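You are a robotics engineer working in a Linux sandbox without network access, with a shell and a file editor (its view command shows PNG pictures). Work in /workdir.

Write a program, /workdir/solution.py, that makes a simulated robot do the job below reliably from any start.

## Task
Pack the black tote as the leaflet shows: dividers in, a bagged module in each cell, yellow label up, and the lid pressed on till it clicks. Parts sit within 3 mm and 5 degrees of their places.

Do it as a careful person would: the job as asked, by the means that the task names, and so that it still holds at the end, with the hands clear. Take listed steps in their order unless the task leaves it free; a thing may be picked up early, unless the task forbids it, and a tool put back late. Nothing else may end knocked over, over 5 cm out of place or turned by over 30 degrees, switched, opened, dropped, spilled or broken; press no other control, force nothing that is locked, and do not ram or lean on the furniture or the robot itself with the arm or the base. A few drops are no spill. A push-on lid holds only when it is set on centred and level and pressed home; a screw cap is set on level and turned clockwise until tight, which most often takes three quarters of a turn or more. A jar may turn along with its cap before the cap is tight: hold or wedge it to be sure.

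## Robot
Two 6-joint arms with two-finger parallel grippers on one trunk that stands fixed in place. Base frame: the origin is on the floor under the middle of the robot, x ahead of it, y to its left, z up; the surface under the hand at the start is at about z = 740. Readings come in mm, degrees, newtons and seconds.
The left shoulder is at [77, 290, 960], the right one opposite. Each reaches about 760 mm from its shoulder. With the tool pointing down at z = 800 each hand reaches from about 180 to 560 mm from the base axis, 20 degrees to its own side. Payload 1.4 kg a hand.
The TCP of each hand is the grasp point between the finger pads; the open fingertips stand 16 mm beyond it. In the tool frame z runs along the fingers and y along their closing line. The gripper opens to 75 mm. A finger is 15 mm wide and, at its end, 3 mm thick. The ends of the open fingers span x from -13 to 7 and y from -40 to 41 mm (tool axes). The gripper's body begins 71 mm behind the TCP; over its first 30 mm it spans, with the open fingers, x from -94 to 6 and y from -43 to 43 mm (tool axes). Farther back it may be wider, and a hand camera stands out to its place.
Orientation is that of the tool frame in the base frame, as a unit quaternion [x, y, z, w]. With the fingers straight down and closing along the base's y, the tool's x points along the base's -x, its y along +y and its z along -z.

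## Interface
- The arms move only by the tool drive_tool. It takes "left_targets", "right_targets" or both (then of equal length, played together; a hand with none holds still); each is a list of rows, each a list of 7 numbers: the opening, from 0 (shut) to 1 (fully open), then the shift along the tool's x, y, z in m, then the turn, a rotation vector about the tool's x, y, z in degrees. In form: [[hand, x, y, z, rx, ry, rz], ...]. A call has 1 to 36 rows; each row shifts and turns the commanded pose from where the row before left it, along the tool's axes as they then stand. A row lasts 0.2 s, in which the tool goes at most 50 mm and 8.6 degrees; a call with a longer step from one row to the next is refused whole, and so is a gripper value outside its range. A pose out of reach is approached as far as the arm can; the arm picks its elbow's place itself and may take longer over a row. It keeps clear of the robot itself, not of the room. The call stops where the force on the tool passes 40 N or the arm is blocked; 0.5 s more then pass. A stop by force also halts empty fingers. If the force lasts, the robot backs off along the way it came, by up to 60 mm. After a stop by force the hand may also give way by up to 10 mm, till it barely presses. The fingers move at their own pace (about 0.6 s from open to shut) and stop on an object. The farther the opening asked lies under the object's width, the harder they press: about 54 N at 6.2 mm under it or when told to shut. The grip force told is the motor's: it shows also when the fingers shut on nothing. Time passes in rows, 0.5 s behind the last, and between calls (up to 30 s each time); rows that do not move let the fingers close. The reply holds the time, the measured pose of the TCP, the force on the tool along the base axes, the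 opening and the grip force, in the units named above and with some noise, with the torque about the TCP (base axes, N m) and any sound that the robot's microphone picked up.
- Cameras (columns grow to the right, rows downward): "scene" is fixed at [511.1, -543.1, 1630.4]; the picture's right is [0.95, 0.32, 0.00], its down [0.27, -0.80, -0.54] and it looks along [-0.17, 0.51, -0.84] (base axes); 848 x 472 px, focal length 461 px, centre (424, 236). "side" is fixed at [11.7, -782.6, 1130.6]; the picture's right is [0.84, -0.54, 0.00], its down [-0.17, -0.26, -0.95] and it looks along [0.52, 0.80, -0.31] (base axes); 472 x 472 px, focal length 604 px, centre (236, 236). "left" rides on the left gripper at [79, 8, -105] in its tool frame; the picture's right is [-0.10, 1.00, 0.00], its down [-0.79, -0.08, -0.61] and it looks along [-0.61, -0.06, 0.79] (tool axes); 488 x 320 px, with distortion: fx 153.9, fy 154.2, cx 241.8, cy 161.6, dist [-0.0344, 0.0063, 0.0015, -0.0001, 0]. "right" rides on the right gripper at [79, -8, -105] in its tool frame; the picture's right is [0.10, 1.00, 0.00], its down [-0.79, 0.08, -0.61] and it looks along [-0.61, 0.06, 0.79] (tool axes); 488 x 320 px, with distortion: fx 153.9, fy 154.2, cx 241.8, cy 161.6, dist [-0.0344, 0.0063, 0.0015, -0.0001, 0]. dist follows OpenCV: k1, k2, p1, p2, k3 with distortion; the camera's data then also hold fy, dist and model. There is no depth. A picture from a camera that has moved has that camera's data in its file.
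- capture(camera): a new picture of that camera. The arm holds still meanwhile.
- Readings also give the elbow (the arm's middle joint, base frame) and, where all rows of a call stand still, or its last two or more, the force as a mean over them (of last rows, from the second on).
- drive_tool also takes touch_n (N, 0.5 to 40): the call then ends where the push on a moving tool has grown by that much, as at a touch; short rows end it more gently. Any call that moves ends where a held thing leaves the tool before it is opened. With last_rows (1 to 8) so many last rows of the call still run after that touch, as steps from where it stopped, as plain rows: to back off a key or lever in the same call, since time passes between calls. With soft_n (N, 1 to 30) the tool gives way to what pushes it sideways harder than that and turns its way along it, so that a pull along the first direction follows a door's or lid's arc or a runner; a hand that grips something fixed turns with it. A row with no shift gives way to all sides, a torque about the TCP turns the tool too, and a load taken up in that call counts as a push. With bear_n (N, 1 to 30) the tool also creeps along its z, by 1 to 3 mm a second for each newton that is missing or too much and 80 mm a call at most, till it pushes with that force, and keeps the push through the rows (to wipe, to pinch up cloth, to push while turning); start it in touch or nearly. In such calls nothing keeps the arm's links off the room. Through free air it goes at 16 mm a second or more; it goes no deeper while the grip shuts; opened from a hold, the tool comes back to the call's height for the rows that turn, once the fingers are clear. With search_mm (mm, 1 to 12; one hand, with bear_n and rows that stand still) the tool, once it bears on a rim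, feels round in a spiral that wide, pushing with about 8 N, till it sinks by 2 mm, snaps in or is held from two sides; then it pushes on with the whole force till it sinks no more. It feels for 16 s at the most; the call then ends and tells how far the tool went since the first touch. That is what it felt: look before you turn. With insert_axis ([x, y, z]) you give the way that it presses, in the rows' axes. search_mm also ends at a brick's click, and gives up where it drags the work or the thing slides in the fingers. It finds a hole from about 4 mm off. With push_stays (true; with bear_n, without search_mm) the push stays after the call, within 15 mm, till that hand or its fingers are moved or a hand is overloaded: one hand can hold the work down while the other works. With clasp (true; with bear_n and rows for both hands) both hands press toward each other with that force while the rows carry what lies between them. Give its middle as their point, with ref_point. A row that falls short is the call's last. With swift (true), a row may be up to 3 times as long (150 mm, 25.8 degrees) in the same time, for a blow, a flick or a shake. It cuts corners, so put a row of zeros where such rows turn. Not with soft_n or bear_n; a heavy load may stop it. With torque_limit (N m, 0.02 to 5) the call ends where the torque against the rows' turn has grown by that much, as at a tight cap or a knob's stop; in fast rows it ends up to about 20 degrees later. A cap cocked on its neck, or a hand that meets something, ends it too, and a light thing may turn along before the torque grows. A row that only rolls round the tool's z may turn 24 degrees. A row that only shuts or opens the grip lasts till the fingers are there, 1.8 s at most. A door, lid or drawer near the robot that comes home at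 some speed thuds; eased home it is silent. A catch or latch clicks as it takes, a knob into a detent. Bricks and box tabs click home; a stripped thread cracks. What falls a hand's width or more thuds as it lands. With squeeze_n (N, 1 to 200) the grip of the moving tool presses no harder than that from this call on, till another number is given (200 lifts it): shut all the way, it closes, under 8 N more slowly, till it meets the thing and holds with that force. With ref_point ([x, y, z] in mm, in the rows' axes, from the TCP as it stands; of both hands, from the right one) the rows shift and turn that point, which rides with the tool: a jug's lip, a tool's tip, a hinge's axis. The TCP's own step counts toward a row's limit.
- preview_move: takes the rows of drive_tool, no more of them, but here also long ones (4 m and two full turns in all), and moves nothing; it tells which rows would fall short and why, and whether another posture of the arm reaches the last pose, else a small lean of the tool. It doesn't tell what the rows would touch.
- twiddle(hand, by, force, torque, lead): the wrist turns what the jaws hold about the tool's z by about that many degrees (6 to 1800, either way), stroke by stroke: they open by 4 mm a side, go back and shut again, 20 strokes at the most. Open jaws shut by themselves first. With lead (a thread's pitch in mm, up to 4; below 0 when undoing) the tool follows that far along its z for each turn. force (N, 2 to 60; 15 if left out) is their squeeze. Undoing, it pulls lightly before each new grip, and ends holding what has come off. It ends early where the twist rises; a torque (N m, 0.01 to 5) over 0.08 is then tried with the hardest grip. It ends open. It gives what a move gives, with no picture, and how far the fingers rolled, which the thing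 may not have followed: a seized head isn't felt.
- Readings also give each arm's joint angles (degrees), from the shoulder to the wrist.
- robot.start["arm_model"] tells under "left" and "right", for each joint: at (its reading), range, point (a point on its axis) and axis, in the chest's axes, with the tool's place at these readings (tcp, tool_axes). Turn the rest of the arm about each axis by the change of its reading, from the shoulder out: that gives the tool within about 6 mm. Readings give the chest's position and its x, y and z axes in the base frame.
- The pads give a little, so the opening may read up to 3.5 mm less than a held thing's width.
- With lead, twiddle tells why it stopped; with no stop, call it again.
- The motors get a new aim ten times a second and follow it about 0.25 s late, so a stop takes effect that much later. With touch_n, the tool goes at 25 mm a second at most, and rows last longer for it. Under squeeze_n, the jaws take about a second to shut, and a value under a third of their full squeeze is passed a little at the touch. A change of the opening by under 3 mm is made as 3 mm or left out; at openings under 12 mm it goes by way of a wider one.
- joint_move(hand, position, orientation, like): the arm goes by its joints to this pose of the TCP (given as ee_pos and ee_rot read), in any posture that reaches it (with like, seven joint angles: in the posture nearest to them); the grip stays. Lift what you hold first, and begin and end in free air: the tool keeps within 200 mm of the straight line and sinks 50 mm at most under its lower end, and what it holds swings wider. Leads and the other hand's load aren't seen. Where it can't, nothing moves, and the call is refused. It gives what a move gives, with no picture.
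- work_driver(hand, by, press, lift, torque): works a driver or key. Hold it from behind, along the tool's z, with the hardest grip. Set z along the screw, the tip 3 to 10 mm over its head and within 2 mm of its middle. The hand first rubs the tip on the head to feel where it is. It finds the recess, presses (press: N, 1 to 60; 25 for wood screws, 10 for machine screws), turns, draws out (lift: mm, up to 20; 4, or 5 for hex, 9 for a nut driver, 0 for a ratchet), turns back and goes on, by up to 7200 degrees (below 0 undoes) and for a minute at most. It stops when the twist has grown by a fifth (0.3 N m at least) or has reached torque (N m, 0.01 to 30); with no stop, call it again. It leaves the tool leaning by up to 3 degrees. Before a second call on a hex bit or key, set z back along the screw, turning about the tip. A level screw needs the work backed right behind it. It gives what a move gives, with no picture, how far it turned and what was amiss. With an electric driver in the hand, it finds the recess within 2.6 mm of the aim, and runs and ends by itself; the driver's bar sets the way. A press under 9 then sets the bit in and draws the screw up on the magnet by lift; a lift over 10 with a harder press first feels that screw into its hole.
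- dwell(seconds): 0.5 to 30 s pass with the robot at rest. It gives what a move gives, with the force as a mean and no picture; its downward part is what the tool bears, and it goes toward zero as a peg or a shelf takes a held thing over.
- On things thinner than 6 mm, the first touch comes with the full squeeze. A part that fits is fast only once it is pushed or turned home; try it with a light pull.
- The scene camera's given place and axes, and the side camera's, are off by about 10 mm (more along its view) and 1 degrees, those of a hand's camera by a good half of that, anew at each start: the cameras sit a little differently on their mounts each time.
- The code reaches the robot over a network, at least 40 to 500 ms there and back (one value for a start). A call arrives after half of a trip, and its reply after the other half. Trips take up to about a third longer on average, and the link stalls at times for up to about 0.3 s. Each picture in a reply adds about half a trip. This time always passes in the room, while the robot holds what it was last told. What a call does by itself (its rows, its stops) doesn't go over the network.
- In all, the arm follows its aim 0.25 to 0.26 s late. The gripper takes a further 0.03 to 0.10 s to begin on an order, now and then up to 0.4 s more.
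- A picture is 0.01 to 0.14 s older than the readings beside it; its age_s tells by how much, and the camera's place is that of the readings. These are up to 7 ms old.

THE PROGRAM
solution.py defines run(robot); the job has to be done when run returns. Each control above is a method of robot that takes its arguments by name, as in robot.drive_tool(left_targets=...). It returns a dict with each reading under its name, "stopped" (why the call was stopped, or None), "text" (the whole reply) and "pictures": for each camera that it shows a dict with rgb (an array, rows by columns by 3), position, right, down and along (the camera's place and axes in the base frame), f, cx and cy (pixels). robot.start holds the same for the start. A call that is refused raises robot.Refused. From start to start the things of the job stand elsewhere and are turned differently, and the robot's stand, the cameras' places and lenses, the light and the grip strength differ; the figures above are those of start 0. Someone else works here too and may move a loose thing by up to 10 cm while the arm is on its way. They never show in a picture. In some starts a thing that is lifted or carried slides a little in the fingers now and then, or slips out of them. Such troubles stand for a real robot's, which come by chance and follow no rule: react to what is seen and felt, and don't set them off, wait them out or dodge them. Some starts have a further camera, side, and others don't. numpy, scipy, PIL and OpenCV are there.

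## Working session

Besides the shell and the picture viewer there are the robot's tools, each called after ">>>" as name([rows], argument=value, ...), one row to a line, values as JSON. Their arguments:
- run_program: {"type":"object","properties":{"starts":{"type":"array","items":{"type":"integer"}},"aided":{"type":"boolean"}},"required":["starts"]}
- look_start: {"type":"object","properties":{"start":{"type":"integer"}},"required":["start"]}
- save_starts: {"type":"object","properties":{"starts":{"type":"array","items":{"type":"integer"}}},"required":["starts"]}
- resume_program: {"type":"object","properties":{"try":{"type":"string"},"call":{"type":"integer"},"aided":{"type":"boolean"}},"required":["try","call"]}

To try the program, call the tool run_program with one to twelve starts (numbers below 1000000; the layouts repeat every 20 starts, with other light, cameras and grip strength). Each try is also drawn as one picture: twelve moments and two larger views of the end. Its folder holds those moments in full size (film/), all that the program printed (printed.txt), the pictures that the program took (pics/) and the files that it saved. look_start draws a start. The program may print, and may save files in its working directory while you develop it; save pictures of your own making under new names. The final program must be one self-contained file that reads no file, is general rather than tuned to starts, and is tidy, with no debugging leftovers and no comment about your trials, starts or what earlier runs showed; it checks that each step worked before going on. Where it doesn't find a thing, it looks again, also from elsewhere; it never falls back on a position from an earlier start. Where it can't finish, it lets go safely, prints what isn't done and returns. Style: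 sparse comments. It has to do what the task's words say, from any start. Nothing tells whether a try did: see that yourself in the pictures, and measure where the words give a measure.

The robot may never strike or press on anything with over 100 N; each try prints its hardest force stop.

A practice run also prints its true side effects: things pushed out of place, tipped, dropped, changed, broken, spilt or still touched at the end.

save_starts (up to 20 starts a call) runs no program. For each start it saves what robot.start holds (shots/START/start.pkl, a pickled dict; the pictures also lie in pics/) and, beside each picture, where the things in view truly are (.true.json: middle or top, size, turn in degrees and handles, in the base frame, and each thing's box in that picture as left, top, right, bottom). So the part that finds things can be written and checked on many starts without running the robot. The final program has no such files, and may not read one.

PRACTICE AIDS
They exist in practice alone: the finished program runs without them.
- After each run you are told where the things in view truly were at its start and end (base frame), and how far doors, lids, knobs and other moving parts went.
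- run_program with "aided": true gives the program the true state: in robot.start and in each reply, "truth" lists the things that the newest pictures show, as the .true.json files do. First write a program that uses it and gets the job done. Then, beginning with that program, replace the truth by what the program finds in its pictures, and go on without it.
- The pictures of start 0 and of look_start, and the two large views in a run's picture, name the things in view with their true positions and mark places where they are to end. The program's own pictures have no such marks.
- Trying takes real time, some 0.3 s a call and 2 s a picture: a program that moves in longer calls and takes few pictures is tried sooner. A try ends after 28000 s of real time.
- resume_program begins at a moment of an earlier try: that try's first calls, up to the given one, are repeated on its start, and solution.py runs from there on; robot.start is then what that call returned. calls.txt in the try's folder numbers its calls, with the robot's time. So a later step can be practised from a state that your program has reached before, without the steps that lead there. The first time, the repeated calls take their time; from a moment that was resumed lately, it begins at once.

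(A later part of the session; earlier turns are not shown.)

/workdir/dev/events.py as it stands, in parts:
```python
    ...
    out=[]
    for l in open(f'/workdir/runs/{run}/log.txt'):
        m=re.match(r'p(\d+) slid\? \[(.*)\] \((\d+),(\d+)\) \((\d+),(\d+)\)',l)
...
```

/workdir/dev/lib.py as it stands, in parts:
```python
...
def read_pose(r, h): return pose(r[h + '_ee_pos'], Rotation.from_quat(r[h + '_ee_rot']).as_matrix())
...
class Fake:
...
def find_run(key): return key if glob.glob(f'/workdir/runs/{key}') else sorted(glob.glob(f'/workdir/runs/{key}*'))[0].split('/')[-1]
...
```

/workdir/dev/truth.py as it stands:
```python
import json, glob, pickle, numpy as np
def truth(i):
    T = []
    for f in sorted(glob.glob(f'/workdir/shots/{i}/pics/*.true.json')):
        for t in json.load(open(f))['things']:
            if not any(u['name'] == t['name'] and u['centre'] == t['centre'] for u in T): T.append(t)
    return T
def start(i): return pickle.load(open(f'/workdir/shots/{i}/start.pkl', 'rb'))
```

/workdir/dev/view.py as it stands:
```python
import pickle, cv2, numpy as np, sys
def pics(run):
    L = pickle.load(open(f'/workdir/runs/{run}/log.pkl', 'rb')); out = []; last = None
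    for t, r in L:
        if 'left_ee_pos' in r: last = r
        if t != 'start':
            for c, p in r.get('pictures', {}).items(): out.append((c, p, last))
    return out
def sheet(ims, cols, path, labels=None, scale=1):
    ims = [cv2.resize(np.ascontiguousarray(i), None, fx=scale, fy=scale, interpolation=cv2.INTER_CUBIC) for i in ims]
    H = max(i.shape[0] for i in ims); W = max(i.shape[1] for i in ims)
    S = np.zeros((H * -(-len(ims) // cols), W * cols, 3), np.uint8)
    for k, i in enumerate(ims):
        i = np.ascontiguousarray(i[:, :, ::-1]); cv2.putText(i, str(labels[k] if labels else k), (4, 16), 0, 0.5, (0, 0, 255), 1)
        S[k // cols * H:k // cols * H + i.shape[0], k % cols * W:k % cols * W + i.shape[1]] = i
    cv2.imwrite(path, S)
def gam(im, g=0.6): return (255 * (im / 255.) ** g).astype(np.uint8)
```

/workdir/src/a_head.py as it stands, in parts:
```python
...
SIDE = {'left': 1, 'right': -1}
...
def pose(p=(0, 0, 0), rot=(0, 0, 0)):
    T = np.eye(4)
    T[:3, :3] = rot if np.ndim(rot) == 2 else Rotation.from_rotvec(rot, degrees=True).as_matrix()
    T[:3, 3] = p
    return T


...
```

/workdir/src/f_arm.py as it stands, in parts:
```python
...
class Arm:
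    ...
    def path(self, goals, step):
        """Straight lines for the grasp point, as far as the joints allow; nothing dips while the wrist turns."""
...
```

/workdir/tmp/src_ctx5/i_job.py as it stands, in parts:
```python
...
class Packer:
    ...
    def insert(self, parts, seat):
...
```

View /workdir/tmp/a.png

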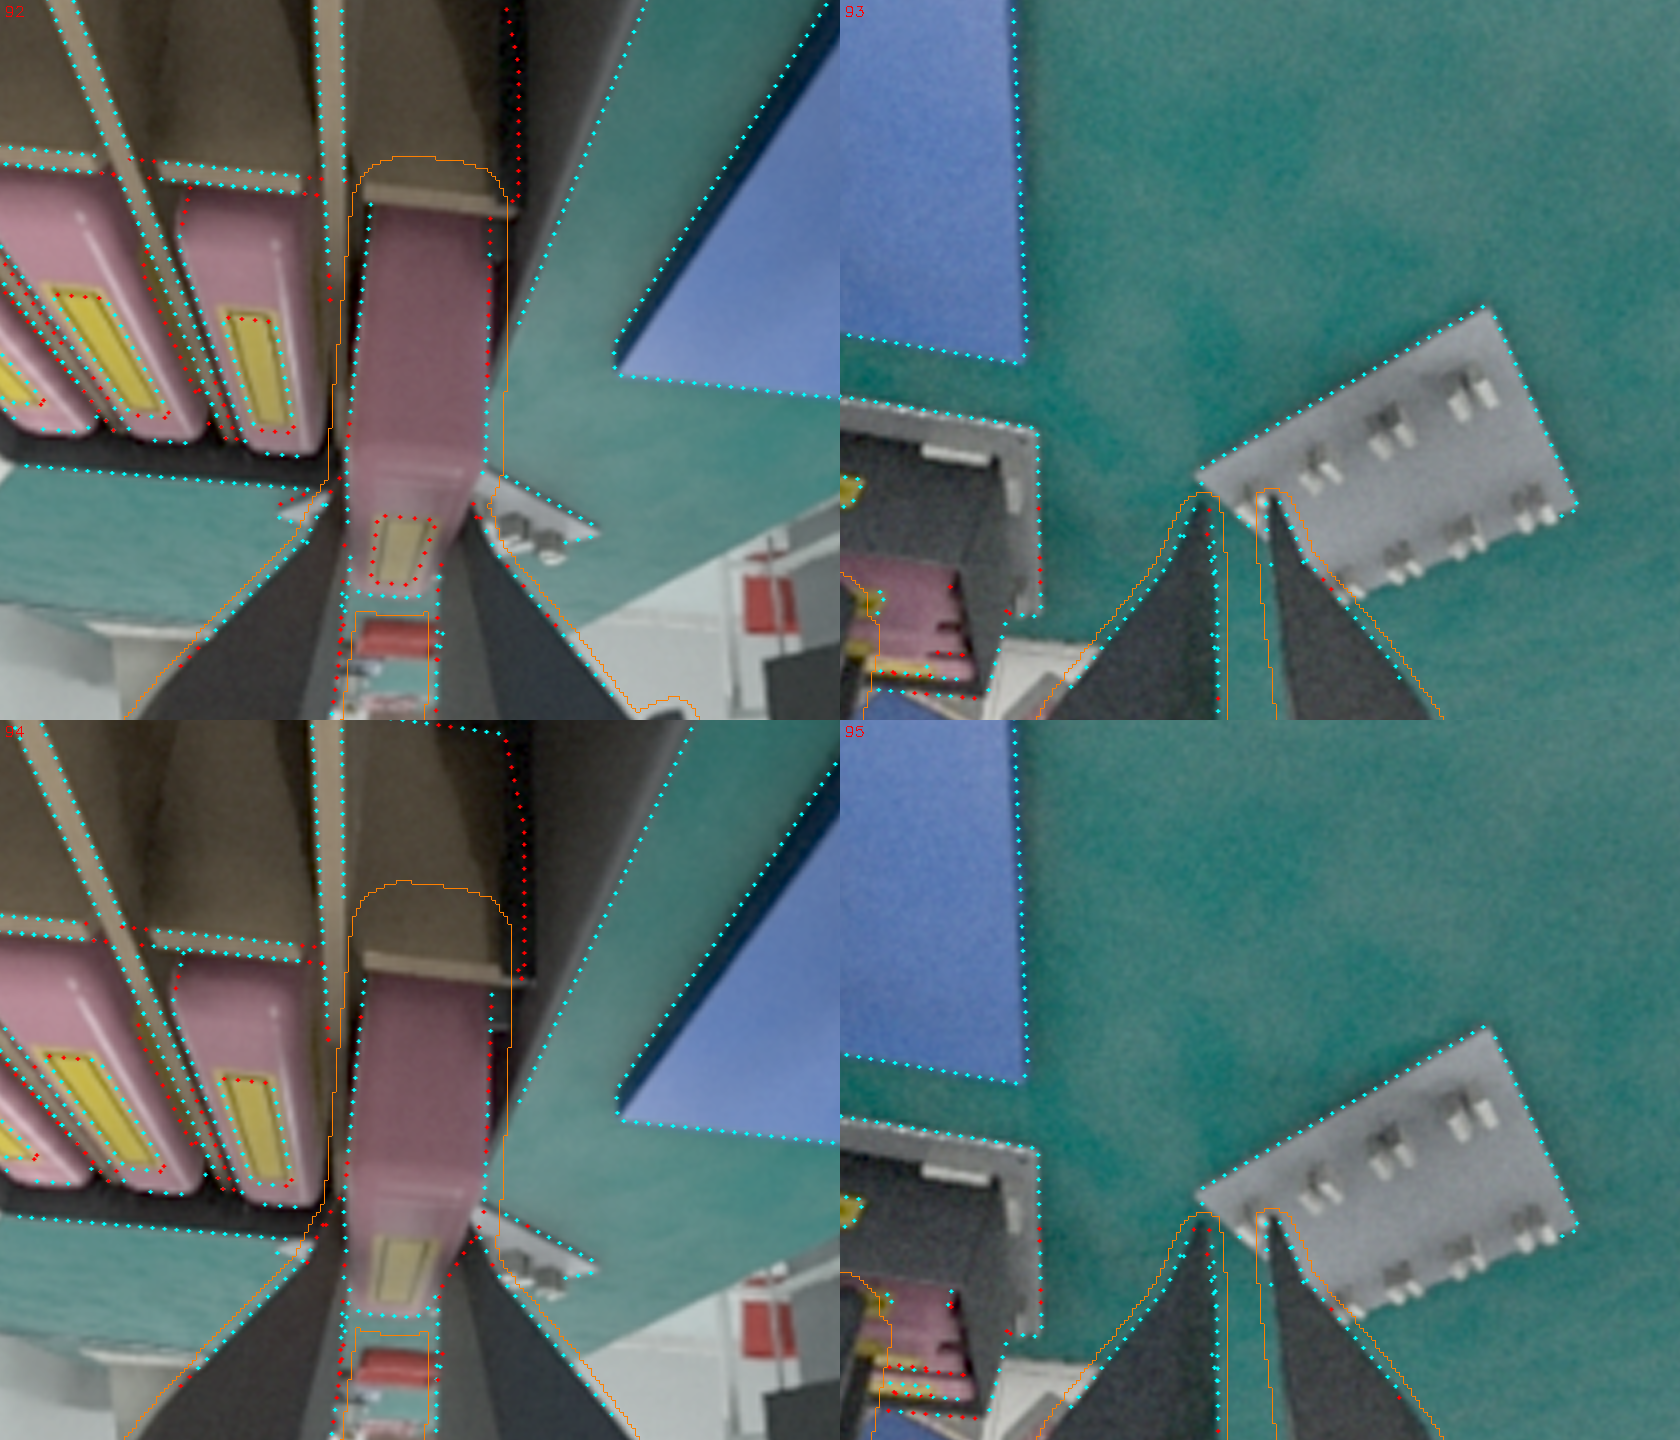

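```bash
cd /workdir && grep -H " slid " runs/01[678]*/log.txt | sed 's/runs\///; s/\/log.txt//' | cut -c1-120; cat dev/slides.py; cat dev/bench.py
```

```text
017_start104:p26 slid [-1.5 -0.0 -2.7 0.1 2.2 0.0] (110,250) (160,243)
017_start104:p114 slid [-0.8 -0.0 0.7 0.1 0.2 0.0] (67,85) (76,89)
017_start17:p8 slid [-3.6 0.0 0.0 0.0 0.1 -0.1] (67,84) (74,89)
017_start17:p29 slid [-0.6 -0.0 -5.4 0.1 2.1 0.1] (62,92) (65,87)
017_start17:p35 slid [3.4 -0.0 2.6 0.0 -3.7 0.1] (27,41) (28,31)
017_start17:p40 slid [0.2 0.0 4.5 -0.0 6.9 0.1] (59,66) (60,64)
017_start17:p42 slid [-7.0 0.0 -3.7 0.0 1.5 0.2] (37,42) (37,39)
017_start17:p47 slid [4.8 -0.0 -2.7 -0.0 -7.1 0.0] (23,26) (28,29)
017_start17:p49 slid [-3.9 0.0 15.7 -0.0 10.0 -0.1] (45,53) (46,52)
017_start17:p50 slid [1.7 -0.0 -13.5 0.0 -9.6 -0.1] (50,170) (131,169)
017_start26:p57 slid [3.2 -0.0 2.4 0.0 -4.1 0.0] (28,34) (27,31)
017_start26:p67 slid [-0.5 0.0 -0.1 -0.0 0.5 0.0] (103,127) (100,111)
017_start26:p71 slid [1.1 -0.0 0.1 -0.0 -0.7 0.0] (67,80) (73,83)
017_start26:p123 slid [-1.8 0.0 0.1 0.0 1.9 0.1] (56,91) (64,98)
017_start26:p171 slid [-3.6 0.0 2.1 0.0 3.7 0.0] (42,67) (48,73)
017_start26:p217 slid [-6.0 0.0 -2.9 0.0 6.8 0.0] (62,98) (63,93)
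017_start26:p223 slid [3.3 -0.0 2.7 0.0 -4.3 0.0] (54,80) (64,85)
017_start34:p5 slid [4.0 0.0 -0.9 0.1 -1.8 0.0] (90,125) (105,130)
017_start34:p45 slid [-0.3 -0.0 -8.0 0.2 -2.1 -0.1] (57,82) (60,80)
017_start34:p58 slid [-1.2 -0.0 1.9 -0.0 1.6 -0.0] (112,179) (129,178)
017_start34:p94 slid [3.9 -0.0 1.2 -0.0 -4.5 0.0] (64,87) (67,80)
018_start17:p21 slid [-7.5 0.0 -0.6 0.1 0.1 -0.2] (108,134) (125,130)
018_start26:p145 slid [-1.0 -0.0 0.1 0.0 1.1 0.0] (57,85) (57,68)
018_start26:p147 slid [-2.9 0.0 1.5 0.0 3.0 0.0] (31,59) (33,46)
018_start28:p93 slid [3.4 0.0 2.4 -0.0 -4.3 0.0] (42,75) (48,68)
018_start28:p149 slid [0.9 0.0 3.8 0.0 -0.6 -0.0] (57,115) (88,114)
018_start28:p165 slid [-1.4 0.0 -2.8 0.0 0.9 -0.0] (167,293) (278,291)
018_start29:p141 slid [3.6 -0.0 0.7 -0.0 -1.6 -0.0] (24,48) (34,40)
"""slides.py runs: jumps of held parts in the fingers (aided runs)"""
import sys; sys.path.insert(0,'/workdir/dev')
from lib import *
for key in sys.argv[1:]:
  for d in sorted(glob.glob(f'/workdir/runs/{key}*')):
    F=Fake(d.split('/')[-1]); prev={}; out=[]
    for i,(n,r) in enumerate(F.L):
        if 'left_ee_pos' not in r: continue
        for h in SIDE:
            if r[h+'_finger_force']<15: prev.pop(h,None); continue
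            T=read_pose(r,h); c=[x for x in r.get('truth',[]) if any(k in x['name'] for k in ('module','divider','lid')) and 'holder' not in x['name']]
            if not c: continue
            x=min(c,key=lambda x:np.linalg.norm(x['centre']-T[:3,3])); p=apply(inv(T),x['centre'])
            if h in prev and np.linalg.norm(p-prev[h][0])>3.5 and np.linalg.norm(p)<70: out.append('%d:%s %s tilt %s>%s'%(i,x['name'][:4],(p-prev[h][0]).round(0),prev[h][1],x.get('tilt')))
            if np.linalg.norm(p)<70: prev[h]=p,x.get('tilt')
    print(d.split('/')[-1], '; '.join(out))
"""bench.py runs: replays; shares and errors of the held part against the tote"""
import sys; sys.path.insert(0,'/workdir/dev')
from replay import *
from multiprocessing import Pool
def one(key):
    R=[]; S=[]
    for i,sc,views,found,tr in replay(key):
        S+=[share(found[v]) for v in views if found[v][1]>30]
        for a in sc.arms:
            if a.held and found[sc.tote][1]>50 and a.held.T[2,3]<RIM+10:
                k=sc.all.index(a.held); R.append([k,*(terr(k,a.held.T,tr)-terr(1,sc.tote.T,tr)),share(found[a.held]),share(found[sc.tote])])
    R=np.array(R); S=np.array(S); o='%s view share mean %.2f p5 %.2f min %.2f | held min %.2f tote min %.2f'%(key,S.mean(),np.percentile(S,5),S.min(),R[:,4].min(),R[:,5].min())
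    for nm,m in (('cards',(R[:,0]>3)&(R[:,0]<8)),('mod',R[:,0]>8),('lid',R[:,0]==2)):
        if m.any(): o+=' | %s rms %s max %.1f'%(nm,np.sqrt(np.nanmean(R[m,1:4]**2,0)),np.nanmax(np.hypot(R[m,1],R[m,2])))
    return o
if __name__=='__main__':
    with Pool(2) as p: print('\n'.join(p.map(one,sys.argv[1:],1)))
```

```bash
cd /workdir && for x in "018_start17 19 24" "018_start26 143 149" "018_start28 147 152" "018_start28 163 167" "018_start29 139 144" "017_start104 24 29" "017_start34 3 7" "017_start34 56 60"; do echo $x; python3 dev/err.py $x | awk '!s[$4 $5 $6 $7 $8]++' | cut -c1-140; done; python3 dev/slides.py 018
```

```text
018_start17 19 24
19 r HELD long d d=[0.9 1.7 0.9] yaw 0 tilt est 23 true 22 (64, 82) |  d=[0.9 1.3 0. ] yaw -0 
20 l HELD long d d=[1.2 1.2 1.4] yaw -0 tilt est 23 true 22 (67, 84) |  d=[0.8 1.4 0. ] yaw -0 
22 r HELD long d d=[1.2 1.8 0.6] yaw 0 tilt est 2 true 2 (125, 130) |  d=[1.  1.7 0. ] yaw -0 
24 r HELD long d d=[1.1 2.1 0.1] yaw 0 tilt est 3 true 3 (138, 141) |  d=[0.9 1.6 0. ] yaw -0 
018_start26 143 149
143 l HELD bagged d=[-5.6  5.5 -0.7] yaw 0 tilt est 0 true 1 (101, 130) |  d=[-5.8  5.9 -0. ] yaw 
144 r HELD bagged d=[-6.   5.7  0.3] yaw 1 tilt est 0 true 0 (106, 130) |  d=[-5.8  5.9 -0. ] yaw 
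146 r HELD bagged d=[-6.1  5.4  0.8] yaw 0 tilt est 1 true 0 (57, 68) |  d=[-5.8  5.9 -0. ] yaw 
148 r HELD bagged d=[-5.3  4.4  1.6] yaw 1 tilt est 3 true 2 (33, 46) |  d=[-5.8  5.7 -0. ] yaw 
018_start28 147 152
150 r HELD bagged d=[-8.8  2.6 -0.3] yaw 1 tilt est 1 true 1 (88, 114) |  d=[-9.2  2.5 -0. ] yaw 
152 r HELD bagged d=[-9.3  1.8  0. ] yaw 0 tilt est 0 true 0 (104, 127) |  d=[-9.1  2.3 -0. ] yaw 
018_start28 163 167
166 l HELD lid d=[-9.8  1.6 -0.4] yaw 1 tilt est 1 true 1 (278, 291) |  d=[-9.4  1.7 -0. ] yaw 
018_start29 139 144
139 l HELD bagged d=[3.2 3.9 0.5] yaw 1 tilt est 0 true 1 (103, 119) |  d=[ 2.4  3.4 -0. ] yaw 
140 r HELD bagged d=[2.3 1.  0.3] yaw -0 tilt est 0 true 0 (44, 69) |  d=[ 2.5  3.4 -0. ] yaw 
142 r HELD bagged d=[3.2 3.5 0.6] yaw 0 tilt est 2 true 0 (34, 40) |  d=[ 2.5  3.3 -0. ] yaw 
144 r HELD bagged d=[3.  4.  0.1] yaw 0 tilt est 0 true 2 (15, 24) |  d=[ 2.5  3.3 -0. ] yaw 
017_start104 24 29
27 l HELD long d d=[-3.1  0.8 -0.1] yaw 1 tilt est 3 true 4 (160, 243) |  d=[-2.6  0.3  0. ] yaw 
29 l HELD long d d=[-3.1  1.4  0.4] yaw 0 tilt est 1 true 1 (137, 207) |  d=[-2.6  0.4  0. ] yaw 
017_start34 3 7
6 r HELD short  d=[ 2.   1.  -0.9] yaw -0 tilt est 3 true 1 (105, 130) |  d=[4.  1.1 0. ] yaw 0 t
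017_start34 56 60
56 l HELD long d d=[ 6.1 -0.2  0.3] yaw 0 tilt est 0 true 0 (150, 188) |  d=[ 5.9  0.3 -0. ] yaw 
57 r HELD long d d=[ 6.  -0.4  0.3] yaw 0 tilt est 0 true 0 (148, 188) |  d=[ 5.8  0.3 -0. ] yaw 
59 r HELD long d d=[6.5 0.8 2. ] yaw 0 tilt est 2 true 0 (129, 178) |  d=[ 5.8  0.4 -0. ] yaw 
018_start17 121:long [-3.  3.  1.] tilt 21>2; 122:long [-3. -2. -1.] tilt 2>2
018_start26 45:shor [7. 8. 1.] tilt 3>0; 95:long [-13.   4.   3.] tilt 1>1; 144:long [12. -2.  1.] tilt 3>0; 190:long [13.  0.  1.] tilt 2>0; 255:bagg [-12.  -1.   5.] tilt 2>0; 312:bagg [ 6. -2. -2.] tilt 1>1; 358:bagg [ 6. -1.  0.] tilt 0>1; 407:bagg [11. -2. -1.] tilt 1>1; 489:bagg [10. -1. -2.] tilt 0>2; 560:bagg [-8.  0.  3.] tilt 1>2; 693:bagg [ 9.  1. -3.] tilt 8>1; 751:blue [-5. -4.  2.] tilt 1>1; 817:blue [ 3. -0.  8.] tilt 0>1
018_start28 44:shor [-2. 12.  3.] tilt 3>1; 91:long [-13.   4.   4.] tilt 4>1; 142:long [-13.   2.   6.] tilt 3>0; 189:long [-13.   2.   8.] tilt 3>1; 235:bagg [-12. -12.   2.] tilt 1>1; 291:bagg [16.  1.  1.] tilt 1>5; 338:bagg [15.  1. -2.] tilt 6>0; 402:bagg [14. -3.  0.] tilt 2>0; 459:bagg [-12.  -4.   1.] tilt 2>1; 515:bagg [ 9. -3. -2.] tilt 4>1; 578:bagg [13.  0. -0.] tilt 1>1; 636:bagg [10. -4. -1.] tilt 7>1; 697:blue [ 1. -4.  8.] tilt 1>1
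018_start29 45:shor [ 4. 10.  3.] tilt 3>2; 100:long [-14.   7.   6.] tilt 4>1; 150:long [16. -4.  2.] tilt 3>0; 213:long [14. -2.  0.] tilt 3>0; 262:bagg [-1. -6. 10.] tilt 14>4; 263:bagg [-8.  8. -6.] tilt 4>1; 328:bagg [ 32.  11. -20.] tilt 0>3; 329:bagg [-29. -19.  25.] tilt 3>3; 349:bagg [ 3.  3. -1.] tilt 0>0; 421:bagg [-0.  3.  5.] tilt 1>1; 488:bagg [-2.  5.  5.] tilt 0>1; 548:bagg [-20.  -7.  -1.] tilt 1>3; 549:bagg [20. 14.  5.] tilt 3>2; 615:bagg [-1.  3.  3.] tilt 0>2; 685:bagg [ 8. -2.  1.] tilt 0>2; 686:bagg [-2. -3.  3.] tilt 2>1; 736:bagg [3. 2. 2.] tilt 0>1; 738:bagg [-2. -4. -3.] tilt 1>2; 859:blue [-3. -4.  2.] tilt 1>1; 907:blue [3. 0. 4.] tilt 0>1
```

```bash
cd /workdir && for r in 018_start26 018_start28 018_start29; do echo $r; grep -E " (release|opened|PLACED) " runs/$r/log.txt | tail -24 | cut -c1-120 | paste - - - | sed 's/release//; s/PLACED module//' ; done; grep -E "^p1(0[0-9]|1[0-5]) " runs/018_start28/log.txt | cut -c1-130 | tail -32
```

```text
018_start26
p57  True 778.00 [0.5 0.5 31.0 0.2 0.0 -0.0] [-1.2 -0.7 -1.2] 4.70	p57 opened 25.20 [0.1 -0.3 30.6 -0.2 0.1 0.1]	p59  (40,54) [-0.7 -0.9 0.1 -0.1 0.0 -0.7]
p69  True 766.00 [0.4 -0.3 20.5 0.1 -0.1 0.1] [0.3 0.1 0.6] 5.82	p69 opened 25.20 [0.2 -0.3 20.1 0.1 -0.1 0.1]	p71  (46,66) [2.3 -0.5 0.0 -0.1 -0.0 0.4]
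p83  True 766.00 [0.1 0.4 19.4 0.1 -0.0 0.1] [-0.2 0.3 0.8] 5.59	p83 opened 25.20 [-0.4 -0.0 18.9 0.1 -0.0 0.1]	p85  (51,65) [1.5 0.2 0.0 -0.2 0.0 0.4]
p103  True 774.00 [0.5 1.1 30.3 0.0 0.0 -0.1] [0.2 -1.0 -0.8] 7.95	p103 opened 25.20 [1.2 -1.4 28.2 -0.6 -0.1 -0.2]	p105  (70,89) [-0.1 1.3 0.1 -0.1 0.0 0.3]
p119  True 773.00 [0.1 -0.7 29.0 -0.1 -0.1 0.1] [0.5 -0.1 0.5] 8.50	p119 opened 25.20 [-0.2 -0.1 31.8 0.1 -0.2 0.2]	p121  (78,99) [-1.6 -0.6 0.0 0.1 -0.0 -0.4]
p137  True 767.00 [-0.7 0.1 23.3 -0.0 0.0 -0.2] [0.8 -0.2 0.2] 6.46	p137 opened 25.20 [-0.5 0.1 24.2 0.1 0.1 0.2]	p139  (75,114) [-0.3 -0.4 -0.0 0.0 -0.0 -0.0]
p151  True 770.00 [-0.3 0.3 24.1 0.2 -0.5 -0.0] [-1.9 -0.5 0.3] 4.87	p151 opened 25.20 [0.3 0.4 24.5 0.2 -0.5 -0.0]	p153  (60,81) [3.8 -0.3 -0.0 -0.1 0.0 -0.2]
p165  True 775.00 [0.0 -0.6 28.4 -0.1 -0.1 -0.1] [0.8 1.2 -0.3] 5.87	p165 opened 25.20 [0.1 -0.2 29.1 -0.1 -0.1 -0.2]	p167  (72,85) [-0.1 -0.0 0.0 0.0 -0.0 -0.0]
018_start28
p55  True 774.00 [-0.2 0.5 28.1 0.1 -0.0 0.1] [-2.0 0.8 -1.0] 6.22	p55 opened 25.20 [-0.3 1.7 29.7 0.2 -0.1 0.1]	p57  (57,71) [1.8 0.1 0.1 0.0 0.0 0.8]
p67  True 765.00 [0.5 0.5 18.3 0.0 -0.0 -0.2] [1.9 0.3 -0.1] 4.74	p67 opened 25.20 [0.1 -0.1 18.1 -0.1 -0.0 -0.1]	p69  (37,62) [-3.6 0.7 0.0 0.1 0.0 -0.5]
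p81  True 765.00 [-0.0 0.9 20.2 0.1 -0.1 -0.2] [-0.1 0.7 0.3] 7.26	p81 opened 25.20 [-0.9 2.1 22.5 0.1 0.1 -0.1]	p83  (56,86) [-4.6 0.6 0.0 0.1 -0.0 -0.2]
p97  True 777.00 [0.4 -0.5 28.7 -0.3 0.2 -0.1] [-1.3 -0.1 0.1] 2.05	p97 opened 25.20 [0.4 3.0 30.4 0.3 0.3 -0.2]	p99  (22,65) [-6.8 1.9 -0.0 -0.1 0.0 0.3]
p113  True 775.00 [-0.1 -0.5 25.9 0.1 -0.3 0.4] [0.9 0.4 -0.3] 2.72	p113 opened 25.30 [-0.6 -1.9 25.1 -0.2 0.1 0.2]	p115  (103,128) [0.2 -2.5 0.1 0.1 -0.0 -0.3]
p131  True 766.00 [-0.3 -0.7 20.0 -0.0 0.1 -0.2] [-1.6 -0.7 0.9] 4.88	p131 opened 25.20 [-1.5 1.4 23.2 0.4 0.4 -0.2]	p133  (78,95) [-3.2 0.5 0.0 0.1 -0.0 -0.0]
p145  True 765.00 [0.1 0.5 18.4 -0.1 -0.1 0.1] [0.7 -0.1 0.4] 4.88	p145 opened 25.20 [0.3 0.1 18.3 -0.2 -0.2 -0.1]	p147  (71,93) [-0.6 0.3 -0.0 0.1 0.0 -0.3]
p161  True 778.00 [0.7 0.2 32.7 -0.2 -0.2 -0.0] [0.4 0.2 -0.2] 6.63	p161 opened 25.30 [0.8 -0.6 32.7 -0.3 -0.3 0.2]	p163  (59,69) [0.5 0.2 -0.0 0.1 0.0 -0.3]
018_start29
p63  True 776.00 [0.6 -0.5 30.4 -0.1 -0.1 0.1] [0.3 -0.1 -0.5] 6.54	p63 opened 25.40 [-0.3 -0.9 31.7 -0.2 0.0 0.0]	p65  (85,99) [-0.2 0.8 -0.0 -0.0 0.0 1.1]
p83  False 767.00 [1.7 -1.2 24.9 -0.5 -0.3 0.1] [-0.8 2.2 3.8] 4.70	p83 opened 25.20 [1.4 -0.3 25.1 -0.2 -0.3 0.2]	p85  (75,104) [1.3 -1.6 0.0 0.0 0.0 0.0]
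p99  True 763.00 [0.3 0.7 18.4 0.1 -0.1 0.2] [-1.2 -0.1 -1.1] 7.25	p99 opened 25.20 [0.2 0.5 18.6 -0.0 -0.0 0.2]	p101  (26,46) [3.6 0.4 -0.0 -0.2 0.0 0.3]
p113  True 774.00 [0.4 -0.5 28.8 -0.1 -0.1 0.0] [-1.4 -1.6 0.2] 6.55	p113 opened 25.40 [0.3 -1.0 30.8 -0.2 -0.2 -0.1]	p115  (43,58) [3.1 -1.1 0.0 -0.0 0.0 -0.1]
p129  True 774.00 [-0.4 0.6 28.0 0.1 0.0 0.1] [-3.1 -1.4 0.7] 5.76	p129 opened 25.20 [0.3 -3.1 29.6 -0.8 -0.3 0.1]	p131  (32,48) [-3.6 -1.6 -0.0 -0.1 -0.0 -0.1]
p147  True 762.00 [0.2 -0.2 13.9 0.1 0.3 0.2] [-1.3 -0.7 -0.3] 3.76	p147 opened 25.20 [0.2 -0.1 14.1 0.1 0.3 0.2]	p149  (24,43) [2.5 -0.7 -0.0 -0.1 -0.0 -0.1]
p159  True 765.00 [0.7 -0.1 18.3 0.1 0.1 -0.0] [0.4 -0.2 0.3] 4.96	p159 opened 25.40 [1.0 0.2 16.9 -0.1 0.1 -0.0]	p161  (73,91) [0.7 -1.0 -0.0 -0.0 -0.0 -0.5]
p189  True 777.00 [0.8 -0.0 30.0 0.0 0.0 0.0] [-1.5 -0.9 -0.3] 5.36	p189 opened 25.40 [-0.2 0.0 30.2 0.2 0.2 0.1]	p191  (71,78) [1.0 0.6 0.0 0.0 0.0 -0.1]
p103   cen [-3.1 1.9 0.4 0.8 0.7 0.2]
p103   cen [0.2 -1.5 0.0 -0.3 0.0 -0.0]
p105 held (121,122) (186,210) off [0.3 1.7 67.8 0.3 -0.0 -0.0]
p105   cen [-0.3 -1.7 0.0 -0.3 0.0 0.0]
p105   cen [-0.3 -1.7 0.0 -0.3 0.0 0.0]
p105   cen [-0.3 -0.0 -0.0 0.1 -0.1 0.2]
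p107 held (117,117) (185,210) off [0.1 -0.1 65.5 -0.0 0.1 -0.1]
p107   cen [-0.1 0.1 -0.0 0.0 -0.1 0.1]
p107   low [-0.5 0.6 62.4 0.4 0.3 -0.0] [5.8 1.2 -0.7] -4.46
p107   low [-1.5 1.5 58.7 0.7 0.4 -0.0] [0.9 1.2 0.4] -2.54
p107   low [-0.7 0.4 56.1 0.3 0.2 0.2] [-0.5 0.0 0.1] 0.73
p107   low [-1.2 -0.4 51.4 -0.0 0.1 0.0] [0.4 0.1 0.5] 1.80
p107   low [-1.4 -0.0 45.6 0.1 0.2 0.2] [0.1 1.1 -0.2] 1.95
p107   low [-1.6 -0.7 40.6 -0.0 0.1 0.0] [-4.4 -1.7 0.7] 2.34
p109 held (95,101) (202,228) off [-2.0 -0.7 41.7 -0.1 0.2 0.1]
p109   low [-2.1 -0.6 34.8 -0.1 0.3 0.0] [0.6 -0.3 0.8] 2.37
p109   low [-2.1 -1.0 28.6 -0.1 0.3 0.1] [-1.9 -0.4 0.7] 2.45
p109   cen [2.1 1.0 0.0 0.1 -0.3 -0.1]
p109   cen [0.9 1.1 0.4 0.2 0.2 -0.0]
p109   cen [0.3 0.7 0.3 0.1 0.2 -0.2]
p109   cen [0.2 0.5 0.3 0.0 0.2 -0.3]
p111 held (89,94) (224,249) off [-0.6 -0.6 25.9 -0.0 -0.3 0.3]
p111   cen [0.6 0.6 0.6 0.0 0.3 -0.3]
p111   cen [0.6 0.6 0.6 0.0 0.3 -0.3]
p111   cen [0.3 0.3 0.5 -0.1 0.3 -0.2]
p113 held (89,94) (225,247) off [-0.1 -0.5 25.9 0.1 -0.3 0.4]
p113   cen [0.1 0.5 0.6 -0.1 0.3 -0.4]
p113 release True 775.00 [-0.1 -0.5 25.9 0.1 -0.3 0.4] [0.9 0.4 -0.3] 2.72
p113 opened 25.30 [-0.6 -1.9 25.1 -0.2 0.1 0.2]
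p115 PLACED module (103,128) [0.2 -2.5 0.1 0.1 -0.0 -0.3]
p115 SNAP 501 708.00
p115 plan module 1.55 (right,[0.0 0.0 57.9],[54.1 -0.0 171.7])
```

```bash
cd /workdir && python3 dev/drops.py runs/016* runs/017* -v | awk '{print}' | grep -v "drop \[0. 0.\]" | cut -c1-150; python3 dev/drops.py runs/016* runs/017* -v | wc -l
```

```text
start104 52 l [46.5 43.5] esterr [-0.4  2.3] at release [-1.5 -1.5] h 27.0 tilt 0.0 drop [0. 1.] end [-1.5 -0.5] end esterr [-0.1  0.8] (77, 91)
start104 62 r [15.5 43.5] esterr [-0.2  0.4] at release [-0.5  1.5] h 18.0 tilt 0.0 drop [1. 1.] end [0.5 2.5] end esterr [-0.2 -0.3] (80, 102)
start104 72 r [-15.5  43.5] esterr [-0.3 -0.5] at release [-0.5  1.5] h 18.0 tilt 0.0 drop [1. 1.] end [0.5 2.5] end esterr [ 0.2 -0.3] (72, 104)
start104 82 r [-46.5  43.5] esterr [0.2 0.1] at release [-1.5  1.5] h 29.0 tilt 1.0 drop [0. 1.] end [-1.5  2.5] end esterr [ 0.5 -0.1] (74, 77)
start104 92 r [ 46.5 -43.5] esterr [ 0.2 -0.8] at release [-1.5  1.5] h 29.0 tilt 1.0 drop [-1.  0.] end [-2.5  1.5] end esterr [ 0.4 -0.7] (96, 115)
start125 51 r [46.5 43.5] esterr [0.6 0.2] at release [-1.5 -0.5] h 28.0 tilt 1.0 drop [0. 1.] end [-1.5  0.5] end esterr [0.4 0.6] (93, 114)
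start125 61 r [15.5 43.5] esterr [0.  0.5] at release [-1.5  0.5] h 18.0 tilt 1.0 drop [1. 0.] end [-0.5  0.5] end esterr [-0.2  0.8] (73, 96)
start125 71 r [-15.5  43.5] esterr [-0.1  0.7] at release [-0.5 -0.5] h 15.0 tilt 1.0 drop [0. 1.] end [-0.5  0.5] end esterr [-0.2  0.5] (81, 94)
start125 81 r [-46.5  43.5] esterr [-0.6 -0.1] at release [-0.5  0.5] h 27.0 tilt 1.0 drop [1. 1.] end [0.5 1.5] end esterr [ 0. -0.] (80, 84)
start125 91 r [ 46.5 -43.5] esterr [ 0.2 -0.5] at release [ 0.5 -0.5] h 30.0 tilt 1.0 drop [-1.  0.] end [-0.5 -0.5] end esterr [-0.2 -0.6] (90, 119)
start125 101 r [ 15.5 -43.5] esterr [-0.3 -0.4] at release [ 1.5 -0.5] h 18.0 tilt 1.0 drop [ 0. -1.] end [ 1.5 -1.5] end esterr [-0.6  0.2] (87, 103)
start168 61 r [15.5 43.5] esterr [ 0.3 -1.2] at release [0.5 0.5] h 24.0 tilt 1.0 drop [ 1. -1.] end [ 1.5 -0.5] end esterr [-0.1  0.5] (66, 83)
start168 71 r [-15.5  43.5] esterr [ 0.1 -1. ] at release [ 0.5 -0.5] h 18.0 tilt 6.0 drop [0. 2.] end [0.5 1.5] end esterr [-0.4  0.5] (33, 53)
start168 81 r [-46.5  43.5] esterr [ 0.8 -0.3] at release [ 1.5 -0.5] h 28.0 tilt 3.0 drop [-3.  1.] end [-1.5  0.5] end esterr [0.7 0.4] (25, 44)
start168 91 r [ 46.5 -43.5] esterr [-0.3 -0.9] at release [-1.5  0.5] h 27.0 tilt 4.0 drop [-1.  0.] end [-2.5  0.5] end esterr [0.6 0.3] (58, 74)
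start168 101 r [ 15.5 -43.5] esterr [1.1 0. ] at release [ 0.5 -1.5] h 18.0 tilt 1.0 drop [-1.  0.] end [-0.5 -1.5] end esterr [0.4 0.7] (26, 49)
start210 51 l [46.5 43.5] esterr [-0.1  0.7] at release [-1.5 -0.5] h 29.0 tilt 1.0 drop [-1. -1.] end [-2.5 -1.5] end esterr [0.8 0.7] (67, 80)
start210 61 r [15.5 43.5] esterr [-0.6 -1.2] at release [-0.5  1.5] h 17.0 tilt 1.0 drop [0. 1.] end [-0.5  2.5] end esterr [ 0.4 -0.3] (71, 92)
start232 71 r [-15.5  43.5] esterr [ 0.3 -3.4] at release [ 0.5 -0.5] h 15.0 tilt 8.0 drop [0. 3.] end [0.5 2.5] end esterr [0.2 0.1] (54, 71)
start232 101 r [ 15.5 -43.5] esterr [ 0.1 -0.6] at release [ 0.5 -1.5] h 19.0 tilt 1.0 drop [0. 1.] end [ 0.5 -0.5] end esterr [-0.  -0.6] (75, 90)
start279 52 l [46.5 43.5] esterr [-0.3  1.2] at release [-0.5 -1.5] h 30.0 tilt 1.0 drop [-1. -2.] end [-1.5 -3.5] end esterr [-0.8  2.8] (95, 127)
start279 62 l [15.5 43.5] esterr [-0.5  1.5] at release [-0.5 -2.5] h 11.0 tilt 1.0 drop [1. 0.] end [ 0.5 -2.5] end esterr [-0.7  1.4] (76, 98)
start279 72 l [-15.5  43.5] esterr [-0.3  0.9] at release [1.5 0.5] h 18.0 tilt 1.0 drop [ 0. -1.] end [ 1.5 -0.5] end esterr [-1.   0.2] (68, 79)
start279 92 r [ 46.5 -43.5] esterr [-0.3 -0.3] at release [ 0.5 -0.5] h 29.0 tilt 0.0 drop [1. 0.] end [ 1.5 -0.5] end esterr [-1.1 -0.4] (73, 91)
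start279 112 r [-15.5 -43.5] esterr [-0.1 -0.9] at release [0.5 0.5] h 18.0 tilt 2.0 drop [0. 1.] end [0.5 1.5] end esterr [-1.3 -0.5] (55, 74)
start279 122 r [-46.5 -43.5] esterr [-0.1 -0.8] at release [2.5 0.5] h 25.0 tilt 1.0 drop [-1.  0.] end [1.5 0.5] end esterr [ 0.4 -0.4] (47, 70)
start41 52 r [46.5 43.5] esterr [-0.2 -0.3] at release [0.5 1.5] h 29.0 tilt 1.0 drop [0. 3.] end [0.5 4.5] end esterr [-0.2 -4.1] (75, 120)
start41 72 r [-15.5  43.5] esterr [-0.3  0.7] at release [0.5 0.5] h 18.0 tilt 1.0 drop [1. 0.] end [1.5 0.5] end esterr [-0.9  0.3] (84, 109)
start41 92 r [ 46.5 -43.5] esterr [-0.9  0.3] at release [-0.5  0.5] h 29.0 tilt 0.0 drop [-1. -1.] end [-1.5 -0.5] end esterr [-0.5  0.3] (111, 126)
start41 122 r [-46.5 -43.5] esterr [-0.6 -0.3] at release [ 0.5 -0.5] h 29.0 tilt 1.0 drop [ 0. -1.] end [ 0.5 -1.5] end esterr [0.3 0.1] (82, 86)
start62 62 l [15.5 43.5] esterr [-0.1  1.6] at release [-1.5 -0.5] h 15.0 tilt 2.0 drop [ 0. -1.] end [-1.5 -1.5] end esterr [0.3 0.8] (62, 88)
start62 82 r [-46.5  43.5] esterr [-0.4 -1.1] at release [-0.5  1.5] h 24.0 tilt 2.0 drop [0. 1.] end [-0.5  2.5] end esterr [-0.1 -0.5] (66, 68)
start62 112 r [-15.5 -43.5] esterr [ 0.8 -1. ] at release [-1.5 -1.5] h 15.0 tilt 1.0 drop [-1.  0.] end [-2.5 -1.5] end esterr [ 0.5 -0.9] (69, 84)
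start83 61 r [15.5 43.5] esterr [-0.3 -0.4] at release [-1.5 -0.5] h 17.0 tilt 1.0 drop [0. 1.] end [-1.5  0.5] end esterr [ 0.9 -0.6] (79, 106)
start83 71 r [-15.5  43.5] esterr [-0.  -0.6] at release [-1.5  0.5] h 17.0 tilt 1.0 drop [1. 1.] end [-0.5  1.5] end esterr [ 0.1 -0.6] (85, 102)
start83 81 r [-46.5  43.5] esterr [ 0.2 -0.5] at release [-0.5  0.5] h 29.0 tilt 1.0 drop [0. 1.] end [-0.5  1.5] end esterr [ 0.2 -0.3] (79, 81)
start83 91 r [ 46.5 -43.5] esterr [ 0.3 -0.2] at release [-1.5 -1.5] h 27.0 tilt 0.0 drop [0. 1.] end [-1.5 -0.5] end esterr [-0.4 -0.5] (108, 121)
start83 101 r [ 15.5 -43.5] esterr [-0.  -0.9] at release [1.5 0.5] h 18.0 tilt 0.0 drop [-1.  0.] end [0.5 0.5] end esterr [-0.1 -1.1] (91, 110)
start83 121 r [-46.5 -43.5] esterr [-0.4 -1. ] at release [ 1.5 -0.5] h 28.0 tilt 0.0 drop [1. 0.] end [ 2.5 -0.5] end esterr [-1.1 -0.9] (78, 80)
start104 118 r [-46.5  43.5] esterr [ 0.4 -0.5] at release [-0.5  1.5] h 25.0 tilt 1.0 drop [0. 1.] end [-0.5  2.5] end esterr [-0.   1.3] (62, 72)
start104 192 r [-46.5 -43.5] esterr [-0.2 -0.2] at release [1.5 0.5] h 27.0 tilt 1.0 drop [0. 1.] end [1.5 1.5] end esterr [-0.4  0.3] (59, 78)
start26 63 l [46.5 43.5] esterr [ 0.4 -1.1] at release [-0.5  1.5] h 24.0 tilt 4.0 drop [1. 4.] end [0.5 5.5] end esterr [ 2.3 -0.2] (18, 40)
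start26 133 r [-46.5  43.5] esterr [ 0. -0.] at release [-0.5  0.5] h 28.0 tilt 1.0 drop [0. 1.] end [-0.5  1.5] end esterr [0.2 1.2] (73, 82)
start26 153 r [ 46.5 -43.5] esterr [ 0.5 -0.7] at release [-1.5  1.5] h 29.0 tilt 1.0 drop [0. 1.] end [-1.5  2.5] end esterr [0.3 0.6] (61, 77)
start26 177 r [ 15.5 -43.5] esterr [-0.8  1.6] at release [ 0.5 -0.5] h 19.0 tilt 3.0 drop [ 0. -1.] end [ 0.5 -1.5] end esterr [-0.3 -0.9] (83, 116)
start26 225 r [-46.5 -43.5] esterr [-0.3 -0.8] at release [-0.5 -2.5] h 30.0 tilt 5.0 drop [0. 1.] end [-0.5 -1.5] end esterr [0.2 0.1] (36, 53)
start34 106 r [15.5 43.5] esterr [-0.5 -0.4] at release [-0.5  0.5] h 17.0 tilt 3.0 drop [-1.  1.] end [-1.5  1.5] end esterr [0.2 0.9] (93, 110)
start34 166 r [ 46.5 -43.5] esterr [ 0.2 -0.1] at release [-1.5 -0.5] h 30.0 tilt 0.0 drop [1. 0.] end [-0.5 -0.5] end esterr [-1.  -0.3] (95, 120)
start34 182 r [ 15.5 -43.5] esterr [-1.   0.1] at release [ 0.5 -0.5] h 19.0 tilt 1.0 drop [ 0. -1.] end [ 0.5 -1.5] end esterr [-0.4  0.1] (86, 99)
start34 218 r [-46.5 -43.5] esterr [-0.4 -0.1] at release [1.5 1.5] h 30.0 tilt 0.0 drop [0. 1.] end [1.5 2.5] end esterr [ 0.  -0.5] (72, 72)
inner 47 (outward +) esterr, at release, drop, end, end esterr
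 mean [-0.01  0.24 -0.05  0.1  -0.02  0.21 -0.07  0.31  0.03  0.27 17.45] 
 std  [0.41 0.93 1.11 1.1  0.48 0.74 1.14 1.35 0.54 0.73 1.82]
outer 47 (outward +) esterr, at release, drop, end, end esterr
 mean [ 0.04  0.4  -0.78  0.18 -0.02  0.21 -0.8   0.39  0.01  0.28 28.09] 
 std  [0.48 0.74 1.05 1.07 0.67 0.97 1.18 1.65 0.61 0.9  2.02]
100
```

```bash
cd /workdir && cat > tmp/jump.py <<'E'
import sys; sys.path.insert(0,'/workdir/dev')
from lib import *
for key in sys.argv[1:]:
    F=Fake(find_run(key)); cmd={h:read_pose(F.start,h) for h in SIDE}; last=F.start; op={h:1 for h in SIDE}; hist={h:[] for h in SIDE}
    for n,(c,r) in enumerate(F.L[1:],1):
        if 'left_ee_pos' not in r: continue
        for h in SIDE:
            rows=c[1].get(h+'_targets')
            if not rows: continue
            for w in rows: cmd[h]=cmd[h]@pose(np.array(w[1:4])*1000,w[4:])
            T=read_pose(r,h); P=read_pose(last,h)
            if r['stopped'] or 'out of reach' in r['text']: cmd[h]=T
            if op[h]==0 and 0.3<rows[0][0]<0.36:
                print(key,n,h[0],'off before',(P-cmd[h])[:3,3].round(1),'after',(T-cmd[h])[:3,3].round(1),'jump',(T-P)[:3,3].round(1),'dq',(np.array(r[h+'_joint angles'])-last[h+'_joint angles']).round(1),'F',last[h+'_force'],r[h+'_force'],'dt %.1f'%(r['t']-last['t']), 'mean off',np.mean(hist[h][-12:],0).round(1))
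            op[h]=rows[-1][0]; hist[h].append((T-cmd[h])[:3,3])
        last=r
print(r['text'])
E
python3 tmp/jump.py 018_start26 018_start28 018_start29
```

```text
018_start26 290 l off before [ 0.6  1.7 -2.2] after [ 1.1  1.3 -2.5] jump [ 0.5 -0.4 -0.3] dq [ 0.  -0.2  0.   0.5 -1.   0.   0.1] F [-1.2, -0.7, -1.2] [3.0, -0.4, -0.8] dt 7.2 mean off [1.3 0.6 1.6]
018_start26 337 r off before [ 0.3 -0.6  3.3] after [ 0.4 -0.8  2.9] jump [ 0.1 -0.2 -0.4] dq [ 0.   0.   0.   0.  -0.1  0.1  0. ] F [0.3, 0.1, 0.6] [0.4, 0.0, -0.2] dt 4.3 mean off [-0.2 -0.6  1.8]
018_start26 389 r off before [-0.4 -0.1  3. ] after [ 0.  -0.6  2.5] jump [ 0.4 -0.5 -0.5] dq [0. 0. 0. 0. 0. 0. 0.] F [-0.2, 0.3, 0.8] [-2.0, -2.0, 0.2] dt 4.6 mean off [-0.2 -1.2  0.6]
018_start26 470 r off before [ 5.3 -1.7  1.8] after [ 3.4 -2.3 -0.3] jump [-1.9 -0.6 -2.1] dq [ 0.   0.   0.   0.4  0.  -0.2  0.3] F [0.2, -1.0, -0.8] [1.7, 1.9, 0.1] dt 4.6 mean off [ 2.9 -1.7  1. ]
018_start26 537 r off before [ 0.1 -2.7 -0.2] after [ 0.5 -2.3  2.6] jump [0.4 0.4 2.8] dq [ 0.   0.3  0.  -1.1  1.   0.  -0.2] F [0.5, -0.1, 0.5] [-2.7, -1.2, -1.6] dt 4.6 mean off [-1.2 -1.1 -2.4]
018_start26 613 r off before [0.3 0.8 0.8] after [0.1 0.4 1.7] jump [-0.2 -0.4  0.9] dq [ 0.   0.1  0.  -0.3  0.4  0.  -0.5] F [0.8, -0.2, 0.2] [-1.7, 0.0, -0.4] dt 5.0 mean off [-0.4 -0.3 -1.1]
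018_start26 670 r off before [-1.  -2.3 -4.6] after [-1.2 -1.5 -4.2] jump [-0.2  0.8  0.4] dq [ 0.1  0.   0.  -0.1  0.   0.1  0.1] F [-1.9, -0.5, 0.3] [-0.5, -0.3, 0.0] dt 5.6 mean off [-0.  -0.7 -1.6]
018_start26 733 r off before [-1.3 -2.1 -3.9] after [-1.4 -1.5 -3.2] jump [-0.1  0.6  0.7] dq [ 0.1  0.   0.  -0.1  0.1  0.1  0. ] F [0.8, 1.2, -0.3] [-0.6, -0.4, -0.8] dt 3.9 mean off [ 0.2 -0.5 -0.4]
018_start28 268 l off before [ 0.8  1.8 -0.9] after [1.8 1.9 0.7] jump [1.  0.1 1.6] dq [ 0.   0.   0.  -0.3  0.1  0.   0. ] F [-2.0, 0.8, -1.0] [-2.3, 1.7, 0.0] dt 7.5 mean off [ 0.3  0.4 -1.5]
018_start28 316 r off before [ 0.9 -0.7  2.5] after [ 0.5 -0.3  2.3] jump [-0.4  0.4 -0.2] dq [0. 0. 0. 0. 0. 0. 0.] F [1.9, 0.3, -0.1] [0.9, -0.1, 0.2] dt 4.3 mean off [-0.2 -0.2  1.4]
018_start28 380 r off before [-1.  -0.6 -1.1] after [ 0.2 -0.   1.2] jump [1.2 0.6 2.3] dq [ 0.   0.1  0.  -0.7  0.5  0.   0. ] F [-0.1, 0.7, 0.3] [-1.4, -2.6, -0.4] dt 4.9 mean off [-0.9 -0.5 -0.9]
018_start28 440 r off before [-2.3 -1.4 -4. ] after [ 0.  -0.8 -2.3] jump [2.3 0.6 1.7] dq [ 0.1  0.   0.  -0.3 -0.2  0.3 -0.1] F [-1.3, -0.1, 0.1] [-0.6, 0.4, -0.3] dt 5.2 mean off [-0.4 -1.3 -1. ]
018_start28 495 r off before [-1.2  1.5 -0.4] after [-2.4  1.6 -1.3] jump [-1.2  0.1 -0.9] dq [-0.1 -0.1  0.   0.7 -0.5 -0.4  0.2] F [0.9, 0.4, -0.3] [1.9, 0.1, 0.0] dt 5.1 mean off [-0.3 -0.   1.2]
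018_start28 556 r off before [-2.1  0.4 -1.7] after [-0.4  1.2  1.6] jump [1.7 0.8 3.3] dq [ 0.   0.   0.  -0.6  0.3  0.   0. ] F [-1.6, -0.7, 0.9] [-2.8, -1.4, 0.1] dt 5.1 mean off [-0.7 -0.3 -3.4]
018_start28 614 r off before [-0.   1.6  0.9] after [-0.3  1.5  0.8] jump [-0.3 -0.1 -0.1] dq [ 0.  -0.1  0.   0.1  0.   0.   0.3] F [0.7, -0.1, 0.4] [1.9, 1.8, 0.9] dt 6.2 mean off [0.3 0.7 1.4]
018_start28 675 r off before [ 1.  -0.1 -0.5] after [ 0.4 -0.1 -0.5] jump [-0.6  0.   0. ] dq [ 0.   0.   0.   0.1  0.1  0.  -0.2] F [0.4, 0.2, -0.2] [-1.0, -0.5, 0.7] dt 4.7 mean off [ 0.7  0.7 -0.7]
018_start29 304 l off before [-0.3  0.6 -3.1] after [-0.1 -0.2 -1.8] jump [ 0.2 -0.8  1.3] dq [ 0.   0.   0.  -0.1  0.  -0.2  0.1] F [0.3, -0.1, -0.5] [-1.2, 0.8, 0.2] dt 5.1 mean off [-1.1  0.2 -3.2]
018_start29 397 r off before [ 6.6 15.6 29.8] after [ 6.  15.3 30. ] jump [-0.6 -0.3  0.2] dq [ 0.  -0.1  0.   0.   0.2 -0.1  0. ] F [-0.8, 2.2, 3.8] [-1.7, 1.2, 5.2] dt 4.6 mean off [ 4.5 11.8 24. ]
018_start29 470 r off before [-3.4  0.6 -2.6] after [-3.3  0.6 -2.4] jump [0.1 0.  0.2] dq [ 0.  -0.1  0.   0.  -0.1  0.  -0.1] F [-1.2, -0.1, -1.1] [0.4, 0.3, -0.4] dt 4.6 mean off [-2.1 -1.1 -4.1]
018_start29 527 r off before [-3.1  1.4 -1.7] after [-2.7  1.2  0.2] jump [ 0.4 -0.2  1.9] dq [ 0.   0.1  0.  -0.6  0.5  0.   0. ] F [-1.4, -1.6, 0.2] [-1.2, -1.0, -0.2] dt 4.8 mean off [-3.1  1.1 -1.7]
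018_start29 595 r off before [-6.1  1.2 -0.6] after [-3.1  1.6  1. ] jump [3.  0.4 1.6] dq [ 0.  -0.2  0.   0.4 -1.4  0.   0.2] F [-3.1, -1.4, 0.7] [0.0, 0.6, -0.2] dt 4.5 mean off [-4.9  1.9 -0.2]
018_start29 664 r off before [-1.5  1.9 -1.9] after [-1.6  1.9 -1.7] jump [-0.1  0.   0.2] dq [ 0.  -0.1  0.   0.1 -0.1  0.   0. ] F [-1.3, -0.7, -0.3] [-0.1, 0.0, -0.8] dt 3.5 mean off [-1.5  0.6 -0. ]
018_start29 713 r off before [-0.   1.5  6.2] after [-0.4  1.7  4.8] jump [-0.4  0.2 -1.4] dq [ 0.   0.   0.   0.5 -0.5  0.   0.1] F [0.4, -0.2, 0.3] [1.2, -0.8, 1.1] dt 5.1 mean off [0.1 0.8 5.8]
018_start29 839 r off before [-1.6 -0.6 -3.8] after [-1.2 -0.5 -3.6] jump [0.4 0.1 0.2] dq [-0.1  0.   0.   0.  -0.1  0.   0. ] F [-1.5, -0.9, -0.3] [-0.3, 0.2, 0.2] dt 5.0 mean off [ 1.   1.4 -3.5]
t: 1347.1
left_ee_pos: [227.9, 403.1, 982.7]
left_ee_rot: [0.005, 0.999, 0.03, 0.034]
left_force: [0.5, -0.2, 0.4]
left_mean force: [1.18, 0.5, 1.18]
left_wrist_torque: [0.01, -0.01, -0.03]
left_finger_gap: 30.4
left_finger_force: 0.0
left_joint angles: [-24.8, -12.5, 0.0, 114.7, 72.9, 91.4, -25.5]
left_elbow: [25.9, 284.0, 1217.8]
right_ee_pos: [214.3, -394.7, 976.3]
right_ee_rot: [-0.032, 0.999, 0.007, -0.035]
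right_force: [1.1, -0.3, 0.0]
right_mean force: [-0.19, -0.27, -0.78]
right_wrist_torque: [-0.04, -0.01, 0.0]
right_finger_gap: 15.0
right_finger_force: 0.2
right_joint angles: [-24.0, -8.1, 0.0, 113.8, 78.3, 91.1, -27.7]
right_elbow: [44.1, -293.0, 1220.9]
right joints allow a turn about the tool's z of: [160.0, -90.0]
chest position: [-0.0, -0.1, 960.2]
chest axes: [[1.0, 0.0, 0.0], [0.0, 1.0, 0.0], [0.0, 0.0, 1.0]]
```

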